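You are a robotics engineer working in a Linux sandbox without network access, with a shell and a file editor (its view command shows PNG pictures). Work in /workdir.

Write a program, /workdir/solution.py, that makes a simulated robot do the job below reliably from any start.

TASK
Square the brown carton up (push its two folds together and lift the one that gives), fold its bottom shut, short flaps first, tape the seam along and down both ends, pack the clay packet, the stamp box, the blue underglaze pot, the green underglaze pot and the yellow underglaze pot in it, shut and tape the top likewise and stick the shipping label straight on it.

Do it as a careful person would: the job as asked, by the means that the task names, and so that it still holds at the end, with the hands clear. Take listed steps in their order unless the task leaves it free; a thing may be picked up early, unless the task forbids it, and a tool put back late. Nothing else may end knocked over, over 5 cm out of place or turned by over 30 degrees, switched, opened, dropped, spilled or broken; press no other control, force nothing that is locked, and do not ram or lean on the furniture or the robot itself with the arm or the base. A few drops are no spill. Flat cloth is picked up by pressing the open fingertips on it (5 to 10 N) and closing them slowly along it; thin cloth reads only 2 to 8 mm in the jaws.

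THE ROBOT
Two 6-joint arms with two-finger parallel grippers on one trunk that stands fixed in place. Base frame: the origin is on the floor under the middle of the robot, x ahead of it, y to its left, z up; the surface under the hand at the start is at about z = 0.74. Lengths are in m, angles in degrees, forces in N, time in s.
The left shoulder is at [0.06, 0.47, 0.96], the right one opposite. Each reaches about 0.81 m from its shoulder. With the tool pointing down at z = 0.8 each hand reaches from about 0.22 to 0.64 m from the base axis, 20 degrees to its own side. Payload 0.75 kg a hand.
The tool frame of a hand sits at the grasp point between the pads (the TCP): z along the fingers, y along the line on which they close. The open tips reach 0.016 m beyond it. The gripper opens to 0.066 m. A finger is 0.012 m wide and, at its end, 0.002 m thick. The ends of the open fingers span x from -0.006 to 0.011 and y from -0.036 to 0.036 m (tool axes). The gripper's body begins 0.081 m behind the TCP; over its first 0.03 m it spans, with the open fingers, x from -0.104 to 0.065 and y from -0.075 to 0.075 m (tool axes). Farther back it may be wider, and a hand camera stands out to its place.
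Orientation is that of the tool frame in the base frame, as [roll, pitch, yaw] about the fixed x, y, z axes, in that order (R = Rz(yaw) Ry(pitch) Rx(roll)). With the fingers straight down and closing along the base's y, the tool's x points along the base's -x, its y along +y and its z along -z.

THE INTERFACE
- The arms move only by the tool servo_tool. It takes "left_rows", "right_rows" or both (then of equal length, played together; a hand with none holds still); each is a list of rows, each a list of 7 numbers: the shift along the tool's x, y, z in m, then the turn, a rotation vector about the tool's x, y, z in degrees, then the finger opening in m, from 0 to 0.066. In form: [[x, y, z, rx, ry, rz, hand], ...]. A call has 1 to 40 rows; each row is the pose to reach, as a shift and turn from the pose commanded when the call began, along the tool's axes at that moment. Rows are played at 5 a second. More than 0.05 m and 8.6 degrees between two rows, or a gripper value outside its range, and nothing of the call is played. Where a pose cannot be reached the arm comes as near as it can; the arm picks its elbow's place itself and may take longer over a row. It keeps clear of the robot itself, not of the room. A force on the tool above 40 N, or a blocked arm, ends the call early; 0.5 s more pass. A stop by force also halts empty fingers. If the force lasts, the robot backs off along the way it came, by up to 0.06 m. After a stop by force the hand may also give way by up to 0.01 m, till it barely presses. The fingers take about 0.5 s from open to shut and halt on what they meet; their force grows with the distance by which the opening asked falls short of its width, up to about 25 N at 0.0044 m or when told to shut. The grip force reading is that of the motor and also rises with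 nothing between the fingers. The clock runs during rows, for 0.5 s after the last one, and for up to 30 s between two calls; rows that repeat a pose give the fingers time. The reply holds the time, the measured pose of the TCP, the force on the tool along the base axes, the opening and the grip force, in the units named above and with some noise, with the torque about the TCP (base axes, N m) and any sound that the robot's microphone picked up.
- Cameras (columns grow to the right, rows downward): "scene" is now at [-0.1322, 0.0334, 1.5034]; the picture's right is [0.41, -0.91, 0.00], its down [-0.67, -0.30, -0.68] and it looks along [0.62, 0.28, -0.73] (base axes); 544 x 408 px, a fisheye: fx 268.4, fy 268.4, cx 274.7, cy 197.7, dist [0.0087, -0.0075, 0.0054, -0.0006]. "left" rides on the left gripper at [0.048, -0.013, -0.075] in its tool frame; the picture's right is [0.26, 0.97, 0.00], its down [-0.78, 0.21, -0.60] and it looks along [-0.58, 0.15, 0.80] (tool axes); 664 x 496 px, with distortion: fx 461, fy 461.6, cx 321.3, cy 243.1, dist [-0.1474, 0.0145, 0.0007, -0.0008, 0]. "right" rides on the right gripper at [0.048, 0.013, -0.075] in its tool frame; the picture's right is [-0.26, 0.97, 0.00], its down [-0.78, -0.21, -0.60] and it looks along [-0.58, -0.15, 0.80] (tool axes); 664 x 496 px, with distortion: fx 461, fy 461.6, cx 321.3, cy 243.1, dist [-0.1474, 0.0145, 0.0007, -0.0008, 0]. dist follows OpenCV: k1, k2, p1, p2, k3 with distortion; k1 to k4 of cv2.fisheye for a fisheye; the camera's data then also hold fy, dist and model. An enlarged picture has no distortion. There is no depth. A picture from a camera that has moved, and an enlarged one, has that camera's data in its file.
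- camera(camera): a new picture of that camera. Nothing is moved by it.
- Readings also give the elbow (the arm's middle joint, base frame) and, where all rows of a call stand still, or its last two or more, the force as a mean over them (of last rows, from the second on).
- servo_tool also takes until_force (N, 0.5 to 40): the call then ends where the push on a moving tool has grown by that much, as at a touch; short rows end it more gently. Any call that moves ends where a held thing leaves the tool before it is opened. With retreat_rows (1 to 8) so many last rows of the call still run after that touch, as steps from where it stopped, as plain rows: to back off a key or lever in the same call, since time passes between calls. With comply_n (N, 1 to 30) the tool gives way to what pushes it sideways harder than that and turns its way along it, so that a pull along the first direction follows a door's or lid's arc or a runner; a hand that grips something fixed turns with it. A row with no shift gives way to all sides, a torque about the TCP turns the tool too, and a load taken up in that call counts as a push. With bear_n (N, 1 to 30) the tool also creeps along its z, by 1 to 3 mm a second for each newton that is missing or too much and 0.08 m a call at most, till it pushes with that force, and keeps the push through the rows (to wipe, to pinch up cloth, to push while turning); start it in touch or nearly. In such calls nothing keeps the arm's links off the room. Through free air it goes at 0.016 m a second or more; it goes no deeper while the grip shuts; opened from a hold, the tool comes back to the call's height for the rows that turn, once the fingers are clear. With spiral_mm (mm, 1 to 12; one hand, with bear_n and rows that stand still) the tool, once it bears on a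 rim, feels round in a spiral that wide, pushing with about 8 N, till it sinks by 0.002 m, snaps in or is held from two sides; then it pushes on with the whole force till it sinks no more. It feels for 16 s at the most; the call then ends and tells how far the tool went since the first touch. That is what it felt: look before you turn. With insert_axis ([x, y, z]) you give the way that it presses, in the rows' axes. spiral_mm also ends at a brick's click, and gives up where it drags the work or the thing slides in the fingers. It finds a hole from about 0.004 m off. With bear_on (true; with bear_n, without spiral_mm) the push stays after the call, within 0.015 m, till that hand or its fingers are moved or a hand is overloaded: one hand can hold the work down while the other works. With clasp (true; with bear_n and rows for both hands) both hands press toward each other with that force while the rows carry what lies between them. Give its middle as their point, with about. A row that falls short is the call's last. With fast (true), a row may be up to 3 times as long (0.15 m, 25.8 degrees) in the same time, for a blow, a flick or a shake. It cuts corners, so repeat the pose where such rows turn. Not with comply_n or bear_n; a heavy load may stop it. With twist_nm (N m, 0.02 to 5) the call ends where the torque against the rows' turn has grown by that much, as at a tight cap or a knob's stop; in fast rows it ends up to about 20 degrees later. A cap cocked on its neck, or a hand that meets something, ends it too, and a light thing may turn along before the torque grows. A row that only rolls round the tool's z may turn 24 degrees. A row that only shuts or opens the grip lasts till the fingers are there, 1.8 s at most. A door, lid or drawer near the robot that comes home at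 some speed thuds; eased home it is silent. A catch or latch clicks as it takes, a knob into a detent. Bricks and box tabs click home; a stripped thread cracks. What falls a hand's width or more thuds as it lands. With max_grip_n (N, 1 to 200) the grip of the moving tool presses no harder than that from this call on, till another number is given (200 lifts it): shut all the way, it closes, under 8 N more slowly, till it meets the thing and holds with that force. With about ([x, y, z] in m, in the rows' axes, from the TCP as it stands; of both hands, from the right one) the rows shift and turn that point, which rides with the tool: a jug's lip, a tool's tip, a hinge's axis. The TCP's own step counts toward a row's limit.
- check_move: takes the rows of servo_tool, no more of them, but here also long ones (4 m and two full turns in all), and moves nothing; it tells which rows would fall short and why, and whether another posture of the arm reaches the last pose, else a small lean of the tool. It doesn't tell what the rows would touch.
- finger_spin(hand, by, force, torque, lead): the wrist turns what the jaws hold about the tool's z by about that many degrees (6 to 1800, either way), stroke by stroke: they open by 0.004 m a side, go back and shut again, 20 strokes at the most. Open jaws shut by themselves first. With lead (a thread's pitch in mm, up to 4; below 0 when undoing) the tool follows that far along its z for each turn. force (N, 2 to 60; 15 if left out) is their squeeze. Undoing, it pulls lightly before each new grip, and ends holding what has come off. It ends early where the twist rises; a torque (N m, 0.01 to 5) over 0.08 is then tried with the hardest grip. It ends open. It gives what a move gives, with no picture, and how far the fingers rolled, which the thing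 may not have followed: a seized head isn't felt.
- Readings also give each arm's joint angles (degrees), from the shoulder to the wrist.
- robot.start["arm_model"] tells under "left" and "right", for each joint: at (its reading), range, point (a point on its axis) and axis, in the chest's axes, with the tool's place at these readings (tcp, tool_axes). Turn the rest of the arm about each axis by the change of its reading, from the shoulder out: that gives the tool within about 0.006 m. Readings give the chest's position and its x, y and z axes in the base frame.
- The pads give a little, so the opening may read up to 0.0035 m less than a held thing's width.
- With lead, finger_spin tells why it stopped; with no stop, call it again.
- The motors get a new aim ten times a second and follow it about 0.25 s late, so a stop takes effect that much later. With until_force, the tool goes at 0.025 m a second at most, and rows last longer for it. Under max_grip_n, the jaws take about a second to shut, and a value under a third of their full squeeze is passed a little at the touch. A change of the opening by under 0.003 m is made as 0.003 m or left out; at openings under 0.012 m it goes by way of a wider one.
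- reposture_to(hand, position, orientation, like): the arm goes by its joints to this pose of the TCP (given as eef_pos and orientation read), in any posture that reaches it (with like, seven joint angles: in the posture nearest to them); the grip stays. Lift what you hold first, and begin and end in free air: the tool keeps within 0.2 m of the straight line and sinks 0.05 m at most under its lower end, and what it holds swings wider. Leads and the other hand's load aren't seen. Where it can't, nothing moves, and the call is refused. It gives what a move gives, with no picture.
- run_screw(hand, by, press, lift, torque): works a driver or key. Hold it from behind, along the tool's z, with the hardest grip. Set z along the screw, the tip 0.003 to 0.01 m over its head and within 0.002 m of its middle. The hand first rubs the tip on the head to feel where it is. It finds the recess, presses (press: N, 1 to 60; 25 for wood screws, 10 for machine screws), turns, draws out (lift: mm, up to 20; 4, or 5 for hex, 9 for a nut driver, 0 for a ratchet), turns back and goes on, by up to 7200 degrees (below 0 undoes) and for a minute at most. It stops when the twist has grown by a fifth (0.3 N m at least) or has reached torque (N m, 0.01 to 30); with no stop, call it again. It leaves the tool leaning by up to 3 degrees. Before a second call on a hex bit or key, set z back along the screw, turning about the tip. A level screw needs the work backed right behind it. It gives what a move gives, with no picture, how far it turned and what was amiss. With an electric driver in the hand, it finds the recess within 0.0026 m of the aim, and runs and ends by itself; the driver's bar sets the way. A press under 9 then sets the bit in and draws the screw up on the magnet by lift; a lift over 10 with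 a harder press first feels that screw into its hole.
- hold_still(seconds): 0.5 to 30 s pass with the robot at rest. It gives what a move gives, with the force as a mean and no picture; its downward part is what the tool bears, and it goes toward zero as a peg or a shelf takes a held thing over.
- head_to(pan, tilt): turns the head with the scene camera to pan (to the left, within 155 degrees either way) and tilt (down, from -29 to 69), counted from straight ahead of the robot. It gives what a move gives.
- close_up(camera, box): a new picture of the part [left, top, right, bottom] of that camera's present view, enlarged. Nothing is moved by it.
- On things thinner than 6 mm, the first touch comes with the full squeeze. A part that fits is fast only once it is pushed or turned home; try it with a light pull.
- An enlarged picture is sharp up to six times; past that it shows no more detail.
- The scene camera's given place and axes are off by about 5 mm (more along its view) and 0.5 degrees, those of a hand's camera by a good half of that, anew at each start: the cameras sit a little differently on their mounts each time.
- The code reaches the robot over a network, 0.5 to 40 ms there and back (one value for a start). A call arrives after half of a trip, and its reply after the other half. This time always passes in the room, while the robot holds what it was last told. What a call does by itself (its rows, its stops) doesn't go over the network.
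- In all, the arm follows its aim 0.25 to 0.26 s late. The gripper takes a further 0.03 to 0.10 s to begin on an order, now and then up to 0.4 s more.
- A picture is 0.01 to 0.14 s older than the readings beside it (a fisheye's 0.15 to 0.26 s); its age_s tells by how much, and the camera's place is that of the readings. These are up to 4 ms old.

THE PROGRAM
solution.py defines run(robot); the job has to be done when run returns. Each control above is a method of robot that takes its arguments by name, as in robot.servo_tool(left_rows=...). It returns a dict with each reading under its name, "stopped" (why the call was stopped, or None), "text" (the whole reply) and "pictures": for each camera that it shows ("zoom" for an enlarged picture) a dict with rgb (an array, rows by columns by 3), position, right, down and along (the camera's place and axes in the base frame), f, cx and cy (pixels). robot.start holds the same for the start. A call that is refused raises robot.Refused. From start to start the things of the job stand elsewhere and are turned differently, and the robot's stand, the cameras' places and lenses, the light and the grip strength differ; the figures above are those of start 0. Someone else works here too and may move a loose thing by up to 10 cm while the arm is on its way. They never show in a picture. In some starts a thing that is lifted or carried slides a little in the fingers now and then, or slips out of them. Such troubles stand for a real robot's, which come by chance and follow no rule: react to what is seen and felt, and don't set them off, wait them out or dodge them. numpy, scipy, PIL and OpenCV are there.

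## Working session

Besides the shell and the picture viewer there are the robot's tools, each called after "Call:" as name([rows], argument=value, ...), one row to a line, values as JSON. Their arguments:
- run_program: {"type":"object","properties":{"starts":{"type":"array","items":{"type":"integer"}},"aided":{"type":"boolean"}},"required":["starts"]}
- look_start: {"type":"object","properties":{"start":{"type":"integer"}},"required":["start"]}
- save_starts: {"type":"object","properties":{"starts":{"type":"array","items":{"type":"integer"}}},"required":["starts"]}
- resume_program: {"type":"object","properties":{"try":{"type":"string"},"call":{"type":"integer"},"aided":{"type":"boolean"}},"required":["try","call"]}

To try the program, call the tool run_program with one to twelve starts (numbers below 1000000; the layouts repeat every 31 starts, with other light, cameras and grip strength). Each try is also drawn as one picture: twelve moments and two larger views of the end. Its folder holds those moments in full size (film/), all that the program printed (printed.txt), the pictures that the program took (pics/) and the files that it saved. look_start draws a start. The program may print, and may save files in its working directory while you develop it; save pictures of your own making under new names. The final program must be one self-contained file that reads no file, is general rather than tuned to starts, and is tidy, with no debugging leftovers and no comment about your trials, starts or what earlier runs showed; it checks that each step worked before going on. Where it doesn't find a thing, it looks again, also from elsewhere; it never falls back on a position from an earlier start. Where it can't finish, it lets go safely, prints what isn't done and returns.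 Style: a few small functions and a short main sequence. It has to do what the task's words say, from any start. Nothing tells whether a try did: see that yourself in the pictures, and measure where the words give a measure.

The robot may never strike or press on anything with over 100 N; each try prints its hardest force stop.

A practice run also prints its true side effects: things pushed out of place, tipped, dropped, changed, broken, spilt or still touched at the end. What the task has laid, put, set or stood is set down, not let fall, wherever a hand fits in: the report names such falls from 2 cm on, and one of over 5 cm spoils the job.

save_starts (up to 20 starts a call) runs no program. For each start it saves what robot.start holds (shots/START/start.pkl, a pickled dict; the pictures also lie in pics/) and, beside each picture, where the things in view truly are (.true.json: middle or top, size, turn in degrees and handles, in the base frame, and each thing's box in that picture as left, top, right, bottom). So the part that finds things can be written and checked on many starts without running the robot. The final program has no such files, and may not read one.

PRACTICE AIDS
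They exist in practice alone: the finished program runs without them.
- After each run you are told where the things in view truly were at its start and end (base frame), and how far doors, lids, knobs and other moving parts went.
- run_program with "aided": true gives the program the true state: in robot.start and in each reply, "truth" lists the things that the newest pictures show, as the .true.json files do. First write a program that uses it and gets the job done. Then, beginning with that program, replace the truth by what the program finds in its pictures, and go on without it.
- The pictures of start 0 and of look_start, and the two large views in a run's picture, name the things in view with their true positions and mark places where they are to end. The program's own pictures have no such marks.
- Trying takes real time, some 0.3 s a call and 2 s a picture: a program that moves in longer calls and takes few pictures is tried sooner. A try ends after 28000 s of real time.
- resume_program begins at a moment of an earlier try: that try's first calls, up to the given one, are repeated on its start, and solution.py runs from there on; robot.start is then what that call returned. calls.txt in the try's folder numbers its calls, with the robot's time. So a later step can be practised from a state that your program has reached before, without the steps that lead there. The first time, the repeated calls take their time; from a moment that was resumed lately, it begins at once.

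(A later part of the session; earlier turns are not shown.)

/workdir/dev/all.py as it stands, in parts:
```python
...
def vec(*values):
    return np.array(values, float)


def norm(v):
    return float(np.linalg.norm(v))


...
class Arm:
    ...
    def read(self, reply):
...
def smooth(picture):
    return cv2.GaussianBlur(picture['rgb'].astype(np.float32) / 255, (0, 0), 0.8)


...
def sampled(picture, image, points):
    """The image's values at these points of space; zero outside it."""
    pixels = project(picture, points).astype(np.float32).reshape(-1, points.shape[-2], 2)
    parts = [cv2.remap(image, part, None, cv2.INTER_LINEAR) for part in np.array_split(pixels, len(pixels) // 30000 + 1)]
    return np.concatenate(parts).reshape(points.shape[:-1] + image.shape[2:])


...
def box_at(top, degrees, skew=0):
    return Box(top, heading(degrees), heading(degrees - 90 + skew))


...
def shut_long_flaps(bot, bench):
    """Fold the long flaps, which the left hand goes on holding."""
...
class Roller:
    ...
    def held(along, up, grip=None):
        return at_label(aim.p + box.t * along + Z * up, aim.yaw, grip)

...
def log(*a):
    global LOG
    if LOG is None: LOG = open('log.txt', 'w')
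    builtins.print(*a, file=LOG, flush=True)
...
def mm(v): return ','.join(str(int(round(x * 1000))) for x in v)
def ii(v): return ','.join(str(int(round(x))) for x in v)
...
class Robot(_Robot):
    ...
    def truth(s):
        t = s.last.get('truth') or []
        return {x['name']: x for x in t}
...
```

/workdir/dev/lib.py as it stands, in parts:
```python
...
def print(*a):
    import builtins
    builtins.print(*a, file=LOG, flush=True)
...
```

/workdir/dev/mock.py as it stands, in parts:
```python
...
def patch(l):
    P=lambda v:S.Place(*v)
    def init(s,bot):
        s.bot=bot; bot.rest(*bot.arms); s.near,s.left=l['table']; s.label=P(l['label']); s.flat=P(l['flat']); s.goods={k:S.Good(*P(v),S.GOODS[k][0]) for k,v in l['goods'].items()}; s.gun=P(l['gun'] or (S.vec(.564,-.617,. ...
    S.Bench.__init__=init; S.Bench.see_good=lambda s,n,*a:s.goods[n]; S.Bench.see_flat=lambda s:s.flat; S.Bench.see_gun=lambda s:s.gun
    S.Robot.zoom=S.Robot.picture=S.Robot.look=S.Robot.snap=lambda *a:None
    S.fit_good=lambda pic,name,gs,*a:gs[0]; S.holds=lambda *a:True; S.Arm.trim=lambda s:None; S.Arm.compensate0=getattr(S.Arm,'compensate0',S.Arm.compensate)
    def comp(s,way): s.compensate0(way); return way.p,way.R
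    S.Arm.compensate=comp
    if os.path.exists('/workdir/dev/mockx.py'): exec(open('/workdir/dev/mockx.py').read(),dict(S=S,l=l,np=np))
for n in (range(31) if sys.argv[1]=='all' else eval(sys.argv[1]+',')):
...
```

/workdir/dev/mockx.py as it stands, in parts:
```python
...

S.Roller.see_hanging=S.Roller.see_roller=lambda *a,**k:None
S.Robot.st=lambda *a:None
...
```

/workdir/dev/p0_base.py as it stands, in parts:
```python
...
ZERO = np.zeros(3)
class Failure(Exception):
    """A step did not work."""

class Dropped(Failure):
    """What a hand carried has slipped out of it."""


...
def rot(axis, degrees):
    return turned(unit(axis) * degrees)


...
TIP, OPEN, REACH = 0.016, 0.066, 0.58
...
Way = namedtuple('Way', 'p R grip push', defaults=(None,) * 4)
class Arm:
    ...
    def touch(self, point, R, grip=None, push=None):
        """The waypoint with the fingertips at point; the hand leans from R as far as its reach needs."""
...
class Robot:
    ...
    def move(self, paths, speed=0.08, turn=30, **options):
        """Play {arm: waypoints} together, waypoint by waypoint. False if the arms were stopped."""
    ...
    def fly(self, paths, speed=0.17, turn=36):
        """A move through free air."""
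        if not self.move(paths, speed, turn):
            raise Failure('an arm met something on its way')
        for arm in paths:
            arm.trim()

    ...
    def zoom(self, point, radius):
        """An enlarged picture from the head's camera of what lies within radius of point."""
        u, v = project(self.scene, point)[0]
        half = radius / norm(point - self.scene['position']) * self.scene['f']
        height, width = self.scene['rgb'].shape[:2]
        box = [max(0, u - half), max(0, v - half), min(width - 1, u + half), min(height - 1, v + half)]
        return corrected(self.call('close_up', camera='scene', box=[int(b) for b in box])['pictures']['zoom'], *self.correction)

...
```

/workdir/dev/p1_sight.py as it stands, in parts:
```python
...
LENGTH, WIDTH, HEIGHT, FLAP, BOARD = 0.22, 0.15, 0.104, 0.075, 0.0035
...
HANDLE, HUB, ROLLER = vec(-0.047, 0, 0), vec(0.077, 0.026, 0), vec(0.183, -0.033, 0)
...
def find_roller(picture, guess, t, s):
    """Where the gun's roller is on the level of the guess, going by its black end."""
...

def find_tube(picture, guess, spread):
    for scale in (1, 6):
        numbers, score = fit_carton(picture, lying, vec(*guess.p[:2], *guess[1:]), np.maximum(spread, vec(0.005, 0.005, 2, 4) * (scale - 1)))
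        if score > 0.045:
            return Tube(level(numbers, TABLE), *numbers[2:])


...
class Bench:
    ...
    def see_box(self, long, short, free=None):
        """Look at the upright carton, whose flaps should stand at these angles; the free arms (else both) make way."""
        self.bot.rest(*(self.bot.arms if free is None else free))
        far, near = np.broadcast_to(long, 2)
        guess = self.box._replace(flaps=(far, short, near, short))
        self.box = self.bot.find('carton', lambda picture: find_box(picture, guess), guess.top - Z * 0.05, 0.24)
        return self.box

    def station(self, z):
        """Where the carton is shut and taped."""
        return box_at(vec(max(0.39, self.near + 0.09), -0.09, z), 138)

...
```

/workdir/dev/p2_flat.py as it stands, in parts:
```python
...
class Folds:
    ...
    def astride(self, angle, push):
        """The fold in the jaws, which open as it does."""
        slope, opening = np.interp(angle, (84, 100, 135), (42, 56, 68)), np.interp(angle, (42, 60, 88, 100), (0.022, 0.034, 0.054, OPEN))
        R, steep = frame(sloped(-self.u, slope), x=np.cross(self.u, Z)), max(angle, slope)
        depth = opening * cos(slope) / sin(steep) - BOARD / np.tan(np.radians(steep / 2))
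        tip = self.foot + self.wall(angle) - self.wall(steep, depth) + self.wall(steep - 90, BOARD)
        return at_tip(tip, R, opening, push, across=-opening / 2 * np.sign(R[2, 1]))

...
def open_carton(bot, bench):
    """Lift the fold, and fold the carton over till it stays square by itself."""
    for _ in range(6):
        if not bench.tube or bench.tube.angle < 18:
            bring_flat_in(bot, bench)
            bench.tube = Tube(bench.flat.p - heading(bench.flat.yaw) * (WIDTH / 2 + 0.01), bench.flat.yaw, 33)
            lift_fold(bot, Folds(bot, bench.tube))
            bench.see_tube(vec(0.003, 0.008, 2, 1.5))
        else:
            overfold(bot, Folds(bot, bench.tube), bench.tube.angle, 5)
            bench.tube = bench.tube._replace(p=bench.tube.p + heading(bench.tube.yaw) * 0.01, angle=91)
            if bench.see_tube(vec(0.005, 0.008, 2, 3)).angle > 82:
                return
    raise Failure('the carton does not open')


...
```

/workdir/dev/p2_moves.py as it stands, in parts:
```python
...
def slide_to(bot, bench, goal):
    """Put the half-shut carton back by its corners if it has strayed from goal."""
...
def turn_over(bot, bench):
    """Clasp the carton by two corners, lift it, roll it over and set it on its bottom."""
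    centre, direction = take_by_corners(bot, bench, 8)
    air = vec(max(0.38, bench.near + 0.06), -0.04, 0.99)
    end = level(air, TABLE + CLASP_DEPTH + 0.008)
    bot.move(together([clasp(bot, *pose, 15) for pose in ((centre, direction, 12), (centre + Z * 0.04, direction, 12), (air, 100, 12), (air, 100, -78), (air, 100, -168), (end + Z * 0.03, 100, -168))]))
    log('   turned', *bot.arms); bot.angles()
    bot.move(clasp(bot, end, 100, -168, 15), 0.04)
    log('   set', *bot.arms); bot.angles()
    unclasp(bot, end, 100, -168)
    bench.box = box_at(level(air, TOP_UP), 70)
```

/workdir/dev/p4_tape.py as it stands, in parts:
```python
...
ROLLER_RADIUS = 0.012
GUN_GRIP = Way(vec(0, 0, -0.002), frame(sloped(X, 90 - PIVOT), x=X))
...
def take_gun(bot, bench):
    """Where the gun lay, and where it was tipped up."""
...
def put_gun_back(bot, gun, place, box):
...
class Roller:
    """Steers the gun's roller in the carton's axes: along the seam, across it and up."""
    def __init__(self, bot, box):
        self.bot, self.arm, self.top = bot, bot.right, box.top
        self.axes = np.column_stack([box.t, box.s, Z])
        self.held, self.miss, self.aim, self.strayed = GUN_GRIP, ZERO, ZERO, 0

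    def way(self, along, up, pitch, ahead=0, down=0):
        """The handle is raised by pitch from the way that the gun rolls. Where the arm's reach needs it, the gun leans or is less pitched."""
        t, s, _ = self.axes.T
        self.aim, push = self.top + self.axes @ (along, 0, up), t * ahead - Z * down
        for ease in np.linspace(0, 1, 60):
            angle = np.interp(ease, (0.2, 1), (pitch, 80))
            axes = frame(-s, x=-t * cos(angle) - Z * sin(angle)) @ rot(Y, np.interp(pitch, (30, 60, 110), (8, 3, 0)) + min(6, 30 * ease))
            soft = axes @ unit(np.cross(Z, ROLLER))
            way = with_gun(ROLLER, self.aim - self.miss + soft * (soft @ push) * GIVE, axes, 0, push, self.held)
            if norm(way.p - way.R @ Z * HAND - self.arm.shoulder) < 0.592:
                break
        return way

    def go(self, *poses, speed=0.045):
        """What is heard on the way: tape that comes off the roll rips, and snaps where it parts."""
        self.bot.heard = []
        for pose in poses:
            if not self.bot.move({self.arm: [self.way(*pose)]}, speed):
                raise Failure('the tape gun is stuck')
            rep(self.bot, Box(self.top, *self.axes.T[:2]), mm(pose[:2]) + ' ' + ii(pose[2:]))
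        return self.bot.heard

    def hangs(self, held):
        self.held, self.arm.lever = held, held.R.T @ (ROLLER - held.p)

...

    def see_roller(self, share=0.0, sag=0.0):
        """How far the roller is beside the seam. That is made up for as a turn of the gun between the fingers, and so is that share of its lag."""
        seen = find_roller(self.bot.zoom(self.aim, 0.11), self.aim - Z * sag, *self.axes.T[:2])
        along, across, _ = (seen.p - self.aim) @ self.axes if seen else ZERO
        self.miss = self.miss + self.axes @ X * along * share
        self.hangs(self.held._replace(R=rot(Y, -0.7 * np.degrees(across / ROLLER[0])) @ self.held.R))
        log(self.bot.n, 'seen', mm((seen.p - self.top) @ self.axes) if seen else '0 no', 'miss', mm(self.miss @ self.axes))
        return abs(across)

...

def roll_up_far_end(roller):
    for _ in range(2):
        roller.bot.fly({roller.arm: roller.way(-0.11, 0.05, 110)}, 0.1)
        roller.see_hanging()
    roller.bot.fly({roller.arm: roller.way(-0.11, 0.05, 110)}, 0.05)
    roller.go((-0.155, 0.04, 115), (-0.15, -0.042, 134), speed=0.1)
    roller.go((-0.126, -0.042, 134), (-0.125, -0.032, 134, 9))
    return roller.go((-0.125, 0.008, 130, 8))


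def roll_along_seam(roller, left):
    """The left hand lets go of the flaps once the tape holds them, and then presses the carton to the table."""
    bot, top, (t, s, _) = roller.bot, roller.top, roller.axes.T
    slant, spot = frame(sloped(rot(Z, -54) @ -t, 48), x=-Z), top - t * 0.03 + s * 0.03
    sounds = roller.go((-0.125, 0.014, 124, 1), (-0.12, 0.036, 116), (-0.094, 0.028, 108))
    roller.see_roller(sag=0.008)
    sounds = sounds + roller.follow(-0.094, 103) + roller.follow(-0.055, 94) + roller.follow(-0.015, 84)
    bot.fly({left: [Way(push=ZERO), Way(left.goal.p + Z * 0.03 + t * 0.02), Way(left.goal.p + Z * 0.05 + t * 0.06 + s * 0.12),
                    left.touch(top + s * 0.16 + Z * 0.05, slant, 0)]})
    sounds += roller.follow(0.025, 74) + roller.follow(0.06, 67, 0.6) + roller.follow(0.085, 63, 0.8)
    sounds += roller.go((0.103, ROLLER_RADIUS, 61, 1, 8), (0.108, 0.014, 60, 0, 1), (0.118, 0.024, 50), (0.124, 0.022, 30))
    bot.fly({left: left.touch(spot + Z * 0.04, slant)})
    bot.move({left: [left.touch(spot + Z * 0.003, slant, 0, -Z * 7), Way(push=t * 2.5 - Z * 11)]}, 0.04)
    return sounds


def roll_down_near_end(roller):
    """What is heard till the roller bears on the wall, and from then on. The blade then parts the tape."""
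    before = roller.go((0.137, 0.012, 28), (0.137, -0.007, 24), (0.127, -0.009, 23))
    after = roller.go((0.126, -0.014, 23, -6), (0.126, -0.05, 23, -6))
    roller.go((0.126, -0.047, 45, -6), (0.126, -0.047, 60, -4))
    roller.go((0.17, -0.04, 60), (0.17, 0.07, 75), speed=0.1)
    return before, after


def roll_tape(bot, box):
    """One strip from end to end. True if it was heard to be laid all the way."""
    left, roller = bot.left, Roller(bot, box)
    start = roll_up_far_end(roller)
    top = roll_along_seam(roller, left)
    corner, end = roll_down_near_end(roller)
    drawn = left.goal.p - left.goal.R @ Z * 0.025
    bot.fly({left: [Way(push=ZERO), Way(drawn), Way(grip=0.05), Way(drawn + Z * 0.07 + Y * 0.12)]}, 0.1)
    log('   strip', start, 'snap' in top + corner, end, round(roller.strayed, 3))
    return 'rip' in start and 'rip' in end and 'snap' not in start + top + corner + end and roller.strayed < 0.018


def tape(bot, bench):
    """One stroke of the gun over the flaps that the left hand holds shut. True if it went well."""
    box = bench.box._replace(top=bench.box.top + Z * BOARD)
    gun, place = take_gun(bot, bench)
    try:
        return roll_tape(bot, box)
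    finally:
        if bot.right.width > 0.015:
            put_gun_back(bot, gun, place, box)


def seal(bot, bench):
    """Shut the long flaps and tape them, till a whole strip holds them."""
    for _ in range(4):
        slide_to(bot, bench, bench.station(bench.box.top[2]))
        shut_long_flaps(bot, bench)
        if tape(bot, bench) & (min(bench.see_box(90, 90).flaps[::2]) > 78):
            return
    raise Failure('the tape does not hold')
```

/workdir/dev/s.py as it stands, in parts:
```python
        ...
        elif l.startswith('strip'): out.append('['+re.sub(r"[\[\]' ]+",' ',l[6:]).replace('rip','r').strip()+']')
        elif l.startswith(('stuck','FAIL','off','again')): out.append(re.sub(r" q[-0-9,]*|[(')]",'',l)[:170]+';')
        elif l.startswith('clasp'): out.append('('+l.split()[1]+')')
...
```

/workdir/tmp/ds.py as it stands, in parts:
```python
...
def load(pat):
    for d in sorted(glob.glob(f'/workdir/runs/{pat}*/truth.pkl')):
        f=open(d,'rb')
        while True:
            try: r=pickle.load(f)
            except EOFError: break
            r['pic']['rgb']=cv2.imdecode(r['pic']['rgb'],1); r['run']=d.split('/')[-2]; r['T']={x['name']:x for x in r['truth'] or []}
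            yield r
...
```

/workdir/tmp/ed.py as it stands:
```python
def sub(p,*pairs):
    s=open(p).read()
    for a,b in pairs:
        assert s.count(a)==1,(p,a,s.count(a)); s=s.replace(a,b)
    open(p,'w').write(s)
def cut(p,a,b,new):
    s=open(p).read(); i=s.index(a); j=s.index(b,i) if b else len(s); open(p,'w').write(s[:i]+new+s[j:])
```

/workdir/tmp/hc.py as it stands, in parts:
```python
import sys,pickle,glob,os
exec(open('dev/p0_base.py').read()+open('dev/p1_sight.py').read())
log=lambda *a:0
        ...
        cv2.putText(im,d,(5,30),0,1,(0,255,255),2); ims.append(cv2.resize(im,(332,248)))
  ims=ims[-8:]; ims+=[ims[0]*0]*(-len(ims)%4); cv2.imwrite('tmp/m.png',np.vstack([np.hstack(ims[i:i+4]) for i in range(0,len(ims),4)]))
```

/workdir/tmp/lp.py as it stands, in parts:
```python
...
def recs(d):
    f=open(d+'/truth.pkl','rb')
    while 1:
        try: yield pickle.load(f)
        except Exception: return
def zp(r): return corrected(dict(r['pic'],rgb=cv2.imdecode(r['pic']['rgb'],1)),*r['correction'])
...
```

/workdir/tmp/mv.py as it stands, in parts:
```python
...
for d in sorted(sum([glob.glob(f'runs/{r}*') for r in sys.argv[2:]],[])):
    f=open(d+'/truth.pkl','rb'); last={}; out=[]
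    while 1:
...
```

```bash
cd /workdir && cat > tmp/pk.py <<'E'
import cv2,numpy as np,pickle,sys,glob
# pk.py SIZE COLS run:n[:x0,y0,x1,y1] ...
S,C=int(sys.argv[1]),int(sys.argv[2]); ims=[]
for a in sys.argv[3:]:
    d,ns,*box=a.split(':'); d=sorted(glob.glob(f'runs/{d}')+glob.glob(f'runs/{d}_*'))[0]; f=open(d+'/truth.pkl','rb'); R={}
    while 1:
        try: r=pickle.load(f)
        except EOFError: break
        R[r['n']]=r
    for n in sum([[k for k in R if int(x.split('-')[0])<=k<=int(x.split('-')[-1])] for x in ns.split(',')],[]):
        i=cv2.imdecode(R[n]['pic']['rgb'],1)[...,::-1]; h,w=i.shape[:2]
        if box: b=[float(x) for x in box[0].split(',')]; i=i[int(h*b[1]):int(h*b[3]),int(w*b[0]):int(w*b[2])]
        k=S/max(i.shape[:2]); i=cv2.resize(i,None,fx=k,fy=k,interpolation=cv2.INTER_AREA if k<1 else cv2.INTER_CUBIC)[:S,:S]
        ims.append(cv2.putText(i.copy(),f'{d[5:]} {n}',(4,16),0,.55,(0,255,255),2))
H=max(i.shape[0] for i in ims); ims=[np.pad(i,((0,H-i.shape[0]),(0,S-i.shape[1]),(0,0))) for i in ims]; ims+=[ims[0]*0]*(-len(ims)%C)
cv2.imwrite('tmp/m.png',np.vstack([np.hstack(ims[i:i+C]) for i in range(0,len(ims),C)]))
E
python3 tmp/pk.py 450 4 109_start10:465-469 106_start21:499 106_start0:493 109_start20:256-264,497; python3 -c "
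import json
for t in json.load(open('shots/20/pics/000_scene.true.json')):
    if 'label' in t['name']: print(t)"
```

```text
  File "<string>", line 4, in <module>
    if 'label' in t['name']: print(t)
                  ~^^^^^^^^
TypeError: string indices must be integers, not 'str'
```

View /workdir/tmp/m.png

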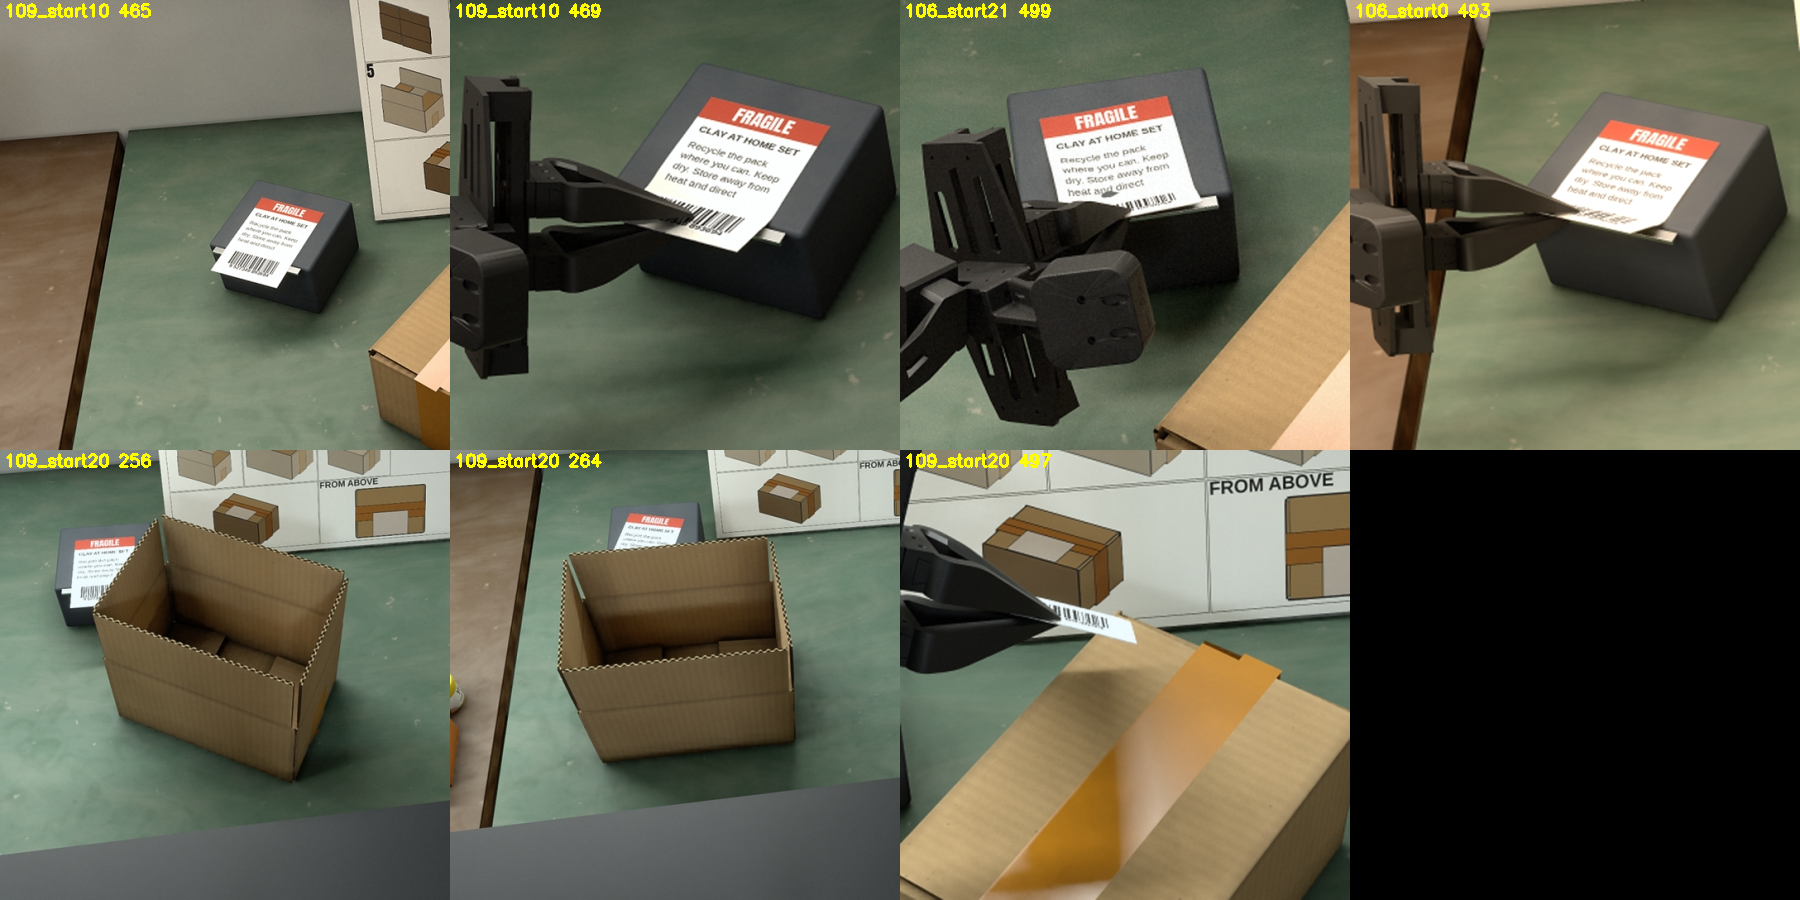

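```bash
cd /workdir && for d in runs/106_start0 runs/106_start21 runs/109_start7 runs/109_start10 runs/109_start20; do echo $d; sed -n '/## flip/,/## pack/p' $d/log.txt | grep "box\|turned\|set \|!" | cut -c1-210 | head -6; done; python3 -c "
import json
j=json.load(open('shots/20/pics/000_scene.true.json')); 
for t in (j if isinstance(j,list) else j[list(j)[-1]]):
    if 'label' in str(t): print(t)"
```

```text
runs/106_start0
231 box 440,-92,927 143 skew -2 err 1,0 0,0 98,89,97,84 fb=90 rb=95
   turned L p405,89,846 e16,7,1 r0,0,2 f-1,16,2 w66 q32,42,117,130,69,-151 | R p404,-149,846 e-16,13,-1 r0,0,3 f-7,-16,4 w66 q18,46,104,91,82,-137 |
   set L p406,89,816 e18,7,2 r0,0,3 f-1,15,3 w66 q32,47,114,132,71,-154 | R p404,-149,816 e-15,13,-1 r0,0,3 f-5,-13,5 w66 q18,51,102,92,82,-140 |
242 box 417,-37,851 62 skew 3 err 1,0 1,0 0,0,2,-1 
250 box 393,76,851 89 skew 3 err 0,1 0,0 0,-1,2,0 
257 box 397,75,851 91 skew 2 err 1,0 1,0 -13,0,3,-1 bt=-11
runs/106_start21
253 box 391,-108,927 145 skew -3 err 1,0 -1,0 100,87,91,93 fb=90 rb=95
   turned L p375,84,861 e10,1,16 r-2,-3,1 f-9,21,13 w66 q35,39,121,133,72,-156 | R p383,-155,851 e-13,7,4 r0,-2,3 f-9,-23,8 w66 q18,43,109,92,82,-142 |
   ! 260 turn_over stopped in row 4 (right hand): the force on the tool passed its limit at 40 N (the readings are from after the stop); the commanded pose is now the measured one
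   set L p379,82,837 e0,0,0 r0,0,0 f1,0,-1 w66 q34,44,119,134,76,-158 | R p388,-161,830 e0,0,0 r0,0,0 f0,-2,0 w66 q17,48,107,92,84,-146 |
264 box 381,2,851 79 skew 3 -1,0,2,0 
272 box 363,55,851 91 skew 2 err 1,-1 1,-1 -1,0,2,-1 
runs/109_start7
217 box 391,-91,927 140 skew -3 err 1,0 -1,-1 95,96,90,93 fb=90 rb=96
   turned L p382,94,843 e18,12,-2 r0,1,3 f-2,19,1 w66 q33,40,122,134,71,-154 | R p387,-158,846 e-9,4,-1 r0,0,2 f-5,-19,4 w66 q18,44,110,92,82,-141 |
   set L p384,94,813 e20,12,-2 r0,0,3 f-2,20,3 w66 q33,46,119,135,73,-157 | R p387,-158,815 e-9,3,-2 r0,0,2 f-5,-19,4 w66 q18,49,108,93,82,-144 |
227 box 383,-42,851 67 skew 2 err 0,-1 1,0 -2,1,2,-2 
235 box 359,60,851 87 skew 3 err 0,1 0,0 -2,0,2,0 
242 box 362,60,851 88 skew 2 err 1,1 1,0 -15,0,9,0 
runs/109_start10
217 box 382,-94,927 141 skew -2 err 2,2 0,0 99,94,91,92 bb=90 fb=90 rb=96
   turned L p383,92,844 e19,10,0 r0,0,3 f0,19,2 w66 q34,40,121,133,71,-154 | R p380,-154,844 e-16,8,-3 r-1,0,3 f-6,-18,3 w66 q19,44,109,92,82,-141 |
   set L p384,92,814 e20,10,0 r0,0,3 f0,19,2 w66 q33,46,119,134,73,-157 | R p380,-154,814 e-16,8,-3 r-1,0,4 f-8,-19,3 w66 q19,49,107,92,82,-144 |
227 box 385,-38,851 65 skew 2 err 2,1 1,0 -1,0,1,-1 
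235 box 363,63,851 88 skew 3 err 2,1 0,0 0,0,1,0 
242 box 365,62,851 88 skew 2 err 3,1 1,-1 -15,0,8,0 
runs/109_start20
246 box 390,-88,927 138 skew -1 err 4,1 0,1 98,95,90,91 fb=90 rb=96
   turned L p382,89,846 e17,7,2 r0,0,2 f-2,17,4 w66 q34,40,121,133,70,-155 | R p384,-154,844 e-12,8,-3 r-1,0,2 f-6,-15,3 w66 q18,44,109,93,81,-141 |
   set L p382,89,817 e18,7,3 r0,0,3 f-2,17,3 w66 q34,46,119,134,73,-157 | R p384,-153,816 e-11,9,-1 r-1,0,2 f-5,-15,5 w66 q18,49,107,93,82,-144 |
256 box 390,-36,851 58 skew 3 err 3,1 -1,0 0,1,2,-1 
264 box 361,64,851 90 skew 2 err 3,2 1,0 0,0,2,-1 
271 box 360,63,851 91 skew 2 err 3,2 1,-1 -15,0,9,-1 
{'name': 'shipping label', 'centre': [0.545, 0.101, 0.815], 'size': [0.076, 0.114, 0.0], 'yaw': -92.0, 'tilt': 0, 'foot_top_z': [0.814, 0.816], 'box': [207, 182, 230, 208]}
{'name': 'label feeder', 'centre': [0.571, 0.1, 0.777], 'size': [0.12, 0.118, 0.075], 'yaw': -92.0, 'tilt': 0, 'foot_top_z': [0.74, 0.815], 'box': [203, 177, 239, 214]}
```

```bash
cd /workdir && for d in runs/106_start0 runs/106_start21 runs/109_start7 runs/109_start10 runs/109_start20; do echo $d $(grep "^   gun [0-9]" $d/log.txt); python3 - $d <<'E'
import pickle,sys,numpy as np
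f=open(sys.argv[1]+'/truth.pkl','rb'); last=None
while 1:
    try: r=pickle.load(f)
    except Exception: break
    for t in r['truth'] or []:
        if 'tape gun' in t['name'] and t['centre'][2]<.775:
            v=(*np.round(np.array(t['centre'][:2])*1000).astype(int).tolist(),t['yaw'])
            if v!=last: print('   ',r['n'],v,end='')
            last=v
print()
E
done
```

```text
runs/106_start0 gun 572,-545,769 11 -79,-15,0 0 gun 573,-543,769 11 -79,-15,0 0

runs/106_start21 gun 440,-667,769 -10 0,0,0 0 gun 444,-663,769 -9 0,0,0 0
    93 (482, -656, -10.0)    264 (485, -652, -9.0)    493 (491, -647, -9.0)
runs/109_start7 gun 449,-440,769 1 0,0,0 -10 gun 456,-443,769 -9 0,0,0 0
    3 (489, -423, 1.0)    216 (499, -434, -10.0)    463 (502, -437, -10.0)
runs/109_start10 gun 410,-510,769 -13 0,0,0 -8 gun 415,-511,769 -24 0,0,0 0
    3 (450, -504, -13.0)    216 (457, -513, -23.0)    463 (460, -515, -26.0)
runs/109_start20 gun 423,-611,769 28 0,0,0 0 gun 429,-606,769 28 0,0,0 0
    3 (449, -578, 27.0)    245 (455, -573, 27.0)    486 (461, -567, 27.0)
```

```bash
cd /workdir && cat > tmp/tv.py <<'E'
import re
exec(open('tmp/lp.py').read().split("for r in recs")[0])
for d in sorted(glob.glob('runs/10[4-9]*')):
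    L=open(d+'/log.txt').read(); R=None
    for m in re.finditer(r'strip.*\n(?:.*\n){1,3}?(\d+) box (\S+) (\d+) skew (\S+)',L):
        R=R or {r['n']:r for r in recs(d)}; p=zp(R[int(m[1])]); box=box_at(np.array(eval(m[2]))/1000,int(m[3]),int(m[4]))
        lab=cv2.cvtColor(smooth(p),cv2.COLOR_RGB2Lab)
        def prof(pts):
            a=sampled(p,lab,pts[:,None]+box.s*vec(-.012,0,.012)[:,None]).mean(axis=1); b=sampled(p,lab,pts[:,None]+box.s*vec(-.045,-.04,.04,.045)[:,None]).mean(axis=1)
            return np.linalg.norm(a-b,axis=1).round().astype(int)
        print(d[5:],m[1],prof(box.top+box.t*.1135-Z*np.arange(.005,.07,.007)[:,None]),prof(box.top+Z*.003+box.t*np.linspace(-.1,.1,11)[:,None]))
E
python3 tmp/tv.py
```

```text
104_start22 442 [18 19 18 18 18 18 18 19 18 19] [28 27 25 23 20 16 13 13 16 18 17]
105_start0 235 [42 40 41 40 36 24 10  7  1  1] [ 6  2  4  9 14 20 24 29 31 35 36]
105_start2 238 [ 2  1  4 19 19 19 19 19  9  0] [20 16 11 13 16 20 22 20 18 16  1]
105_start2 304 [40 39 40 41 42 42 40 18  5  1] [16 14 13 10  9  9 11 14 18 22 57]
105_start7 215 [17 21 20 20 20 20 20 19  7  0] [28 26 25 23 19 15 12 11 14 16 16]
106_start0 230 [19 24 23 23 23 23 23 22  7  0] [31 27 22 15  8 11 20 27 29 26 21]
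106_start0 487 [23 22  4  1  1  1  1 17 21 21] [30 27 23 19 13  9 16 21 23 21 17]
106_start21 252 [15 18 17 16 16  8  2  2  3  1] [16 13 11 16 23 28 32 31 28 23 18]
106_start21 493 [16 15 15 15 15 15 15 13  3  3] [15 12 13 15 20 23 26 25 23 19 16]
109_start10 216 [15 19 18 18 18 18 18 17  6  0] [26 24 21 17 12 11 15 21 24 25 22]
109_start10 463 [16 16 16 16 16 16 16 16 16 16] [25 24 22 18 14  9 11 16 21 24 22]
109_start2 237 [4 1 1 1 0 0 0 0 0 1] [28 15 16 19 18 20 20 18 15 12  8]
109_start20 245 [24 17 18 18 17 15  2  1  0  0] [26 21 17 11 10 19 29 34 34 34 31]
109_start20 486 [15 17  5  1  1  1  1  1  1  2] [26 23 19 15 11 10 17 24 28 30 27]
109_start7 216 [17 22 21 21 21 21 20 20  8  1] [27 25 24 21 17 13 11 13 17 18 17]
109_start7 463 [20 19  3  1  1  1  2 17 19 19] [26 24 23 20 17 13 10 11 14 17 15]
```

```bash
cd /workdir && python3 - <<'E'
exec(open('tmp/ed.py').read())
sub('dev/p2_flat.py',("(0.022, 0.034, 0.054, OPEN)","(0.03, 0.04, 0.056, OPEN)"),("    for _ in range(6):\n        if not bench.tube","    for _ in range(8):\n        if not bench.tube"))
sub('dev/p2_moves.py',("air = vec(max(0.38, bench.near + 0.06), -0.04, 0.99)","air = vec(max(0.35, bench.near + 0.04), -0.04, 0.99)"))
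sub('dev/p0_base.py',('''class Dropped(Failure):''','''class Astray(Failure):
    """The tape gun has left its way."""


class Dropped(Failure):'''))
sub('dev/p1_sight.py',('''def find_tube(''','''def tape_shows(picture, box):
    """Whether the seam and its line down the near wall differ in colour from the card beside them."""
    lab = cv2.cvtColor(smooth(picture), cv2.COLOR_RGB2Lab)

    def differences(points):
        on, beside = (sampled(picture, lab, points[:, None] + np.outer(offsets, box.s)).mean(axis=1) for offsets in ((-0.012, 0, 0.012), (-0.045, 0.045)))
        return np.linalg.norm(on - beside, axis=1)

    seam = differences(box.top + np.outer(np.linspace(-0.09, 0.09, 10), box.t))
    wall = differences(box.top + box.t * (LENGTH / 2 + BOARD) - np.outer((0.012, 0.02, 0.028, 0.036), Z))
    log('   shows', ii(seam), ii(wall))
    return np.mean(seam > 6) > 0.75 and wall.min() > 8


def find_tube('''))
p='dev/p4_tape.py'
sub(p,("np.interp(pitch, (30, 60, 110), (8, 3, 0))","np.interp(pitch, (30, 45, 60, 110), (14, 10, 3, 0))"),
("raise Failure('the tape gun is stuck')","raise Astray('the tape gun is stuck')"))
cut(p,"    def see_roller(","def roll_up_far_end",'''    def see_roller(self, share=0.0, up=0.0):
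        """How far the roller lags and is beside the seam. The latter is made up for as a turn of the gun between the fingers, and so is that share of the lag."""
        seen = find_roller(self.bot.zoom(self.aim, 0.11), self.aim + Z * up, *self.axes.T[:2])
        along, across, _ = (seen.p - self.aim) @ self.axes if seen else ZERO
        self.miss = self.miss + self.axes @ X * along * share
        self.hangs(self.held._replace(R=rot(Y, -0.7 * np.degrees(across / ROLLER[0])) @ self.held.R))
        log(self.bot.n, 'seen', mm((seen.p - self.top) @ self.axes) if seen else '0 no', 'miss', mm(self.miss @ self.axes))
        return -along, abs(across)

    def sunk(self):
        """How much lower than expected the roller has found the carton."""
        arm = self.arm
        return (arm.goal.p - arm.p + (arm.goal.R - arm.R) @ arm.lever)[2]

    def land(self):
        """Hop over the far edge and bear on the top; farther in, if the roller goes down beside the carton."""
        sounds = []
        for along in (-0.094, -0.086, -0.078):
            sounds += self.go((-0.12, 0.036, 116), (along, 0.028, 108))
            lag, _ = self.see_roller(up=-0.008)
            sounds += self.go(*[(along + np.clip(lag - 0.008, 0, 0.014), *pose) for pose in ((0.026, 107), (ROLLER_RADIUS, 103, 1, 9))])
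            log('   sunk', round(self.sunk(), 4))
            if self.sunk() < 0.009:
                return sounds
            self.miss = self.miss + Z * 0.3 * self.sunk()
        raise Astray('the roller misses the top')

    def follow(self, along, pitch, share=0.0):
        """Roll on along the top, make up for the height felt, and get back on the seam."""
        sounds = []
        for _ in range(3):
            sounds += self.go((along, ROLLER_RADIUS, pitch, 1, 9))
            sunk = self.sunk()
            self.miss = self.miss + Z * 0.7 * sunk
            (lag, across), share = self.see_roller(share), 0
            if sunk > 0.015 or lag > 0.035:
                raise Astray('the roller has caught')
            if across < 0.011:
                break
        return sounds


''')
sub(p,("self.held, self.miss, self.aim, self.strayed = GUN_GRIP, ZERO, ZERO, 0","self.held, self.miss, self.aim = GUN_GRIP, ZERO, ZERO"),
("""    sounds = roller.go((-0.125, 0.014, 124, 1), (-0.12, 0.036, 116), (-0.094, 0.028, 108))
    roller.see_roller(sag=0.008)
    sounds = sounds + roller.follow(-0.094, 103) + roller.follow(-0.055, 94) + roller.follow(-0.015, 84)
""","""    sounds = roller.go((-0.125, 0.014, 124, 1)) + roller.land()
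    sounds += roller.follow(-0.075, 99) + roller.follow(-0.05, 93) + roller.follow(-0.015, 84)
"""))
cut(p,"def roll_down_near_end","",'''def roll_down_near_end(roller):
    """What is heard till the roller has run down the wall. The blade then parts the tape."""
    sounds = roller.go((0.137, 0.012, 28), (0.137, -0.007, 24), (0.127, -0.009, 23), (0.126, -0.014, 23, -6), (0.126, -0.05, 23, -6))
    roller.go((0.126, -0.047, 45, -6), (0.126, -0.047, 60, -4))
    roller.go((0.17, -0.04, 60), (0.17, 0.07, 75), speed=0.1)
    return sounds


def roll_tape(bot, box):
    """One strip from end to end. True if it was heard to come off the roll from the start, and in one piece."""
    (left, right), roller = bot.arms, Roller(bot, box)
    try:
        start = roll_up_far_end(roller)
        if 'rip' not in start:
            raise Astray('the tape has not taken hold')
        whole = 'snap' not in start + roll_along_seam(roller, left) + roll_down_near_end(roller)
    except Astray as astray:
        log('   again', astray)
        drawn = right.p - right.R @ roller.held.R.T @ X * 0.04
        bot.move({right: [Way(right.p, right.R, 0, ZERO), Way(drawn), right.touch(drawn + Z * 0.08, right.R)]}, 0.06)
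        whole = False
    drawn = left.goal.p - left.goal.R @ Z * 0.025
    bot.fly({left: [Way(push=ZERO), Way(drawn), Way(grip=0.05), Way(drawn + Z * 0.07 + Y * 0.12)]}, 0.1)
    log('   strip', whole)
    return whole


def tape(bot, bench):
    """One stroke of the gun over the flaps that the left hand holds shut. True if it went well."""
    box = bench.box._replace(top=bench.box.top + Z * BOARD)
    gun, place = take_gun(bot, bench)
    try:
        return roll_tape(bot, box)
    finally:
        if bot.right.width > 0.015:
            put_gun_back(bot, gun, place, box)


def seal(bot, bench):
    """Shut the long flaps and tape them, till a whole strip holds them."""
    for _ in range(4):
        slide_to(bot, bench, bench.station(bench.box.top[2]))
        shut_long_flaps(bot, bench)
        whole, box = tape(bot, bench), bench.see_box(90, 90)
        if whole and min(box.flaps[::2]) > 78 and tape_shows(bot.zoom(box.top, 0.16), box):
            return
    raise Failure('the tape does not hold')
''')
sub('dev/mockx.py',("S.Roller.see_hanging=S.Roller.see_roller=lambda *a,**k:None","S.Roller.see_hanging=S.Roller.see_roller=lambda *a,**k:(0,0)\nS.tape_shows=lambda *a:True\ndef go(s,*a,f=S.__dict__.setdefault('go0',S.Roller.go),**k): f(s,*a,**k); return ['rip']\nS.Roller.go=go"))
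sub('dev/s.py',("elif l.startswith(('stuck','FAIL','off','again'))","elif l.startswith('shows'): out.append('w'+l.split()[2])\n        elif l.startswith(('stuck','FAIL','off','again'))"))
E
dev/f.sh - - && dev/k.sh 2,12,0,21,10; sed -n '/^def take_by_corners/,/^def unclasp/p' dev/p2_moves.py | head -3
```

```text
ok 2:838s 12:868s 0:841s 21:871s 10:808s
def take_by_corners(bot, bench, force):
    for _ in range(3):
        box = bench.see_box(bench.box.flaps[::2], 90)
```

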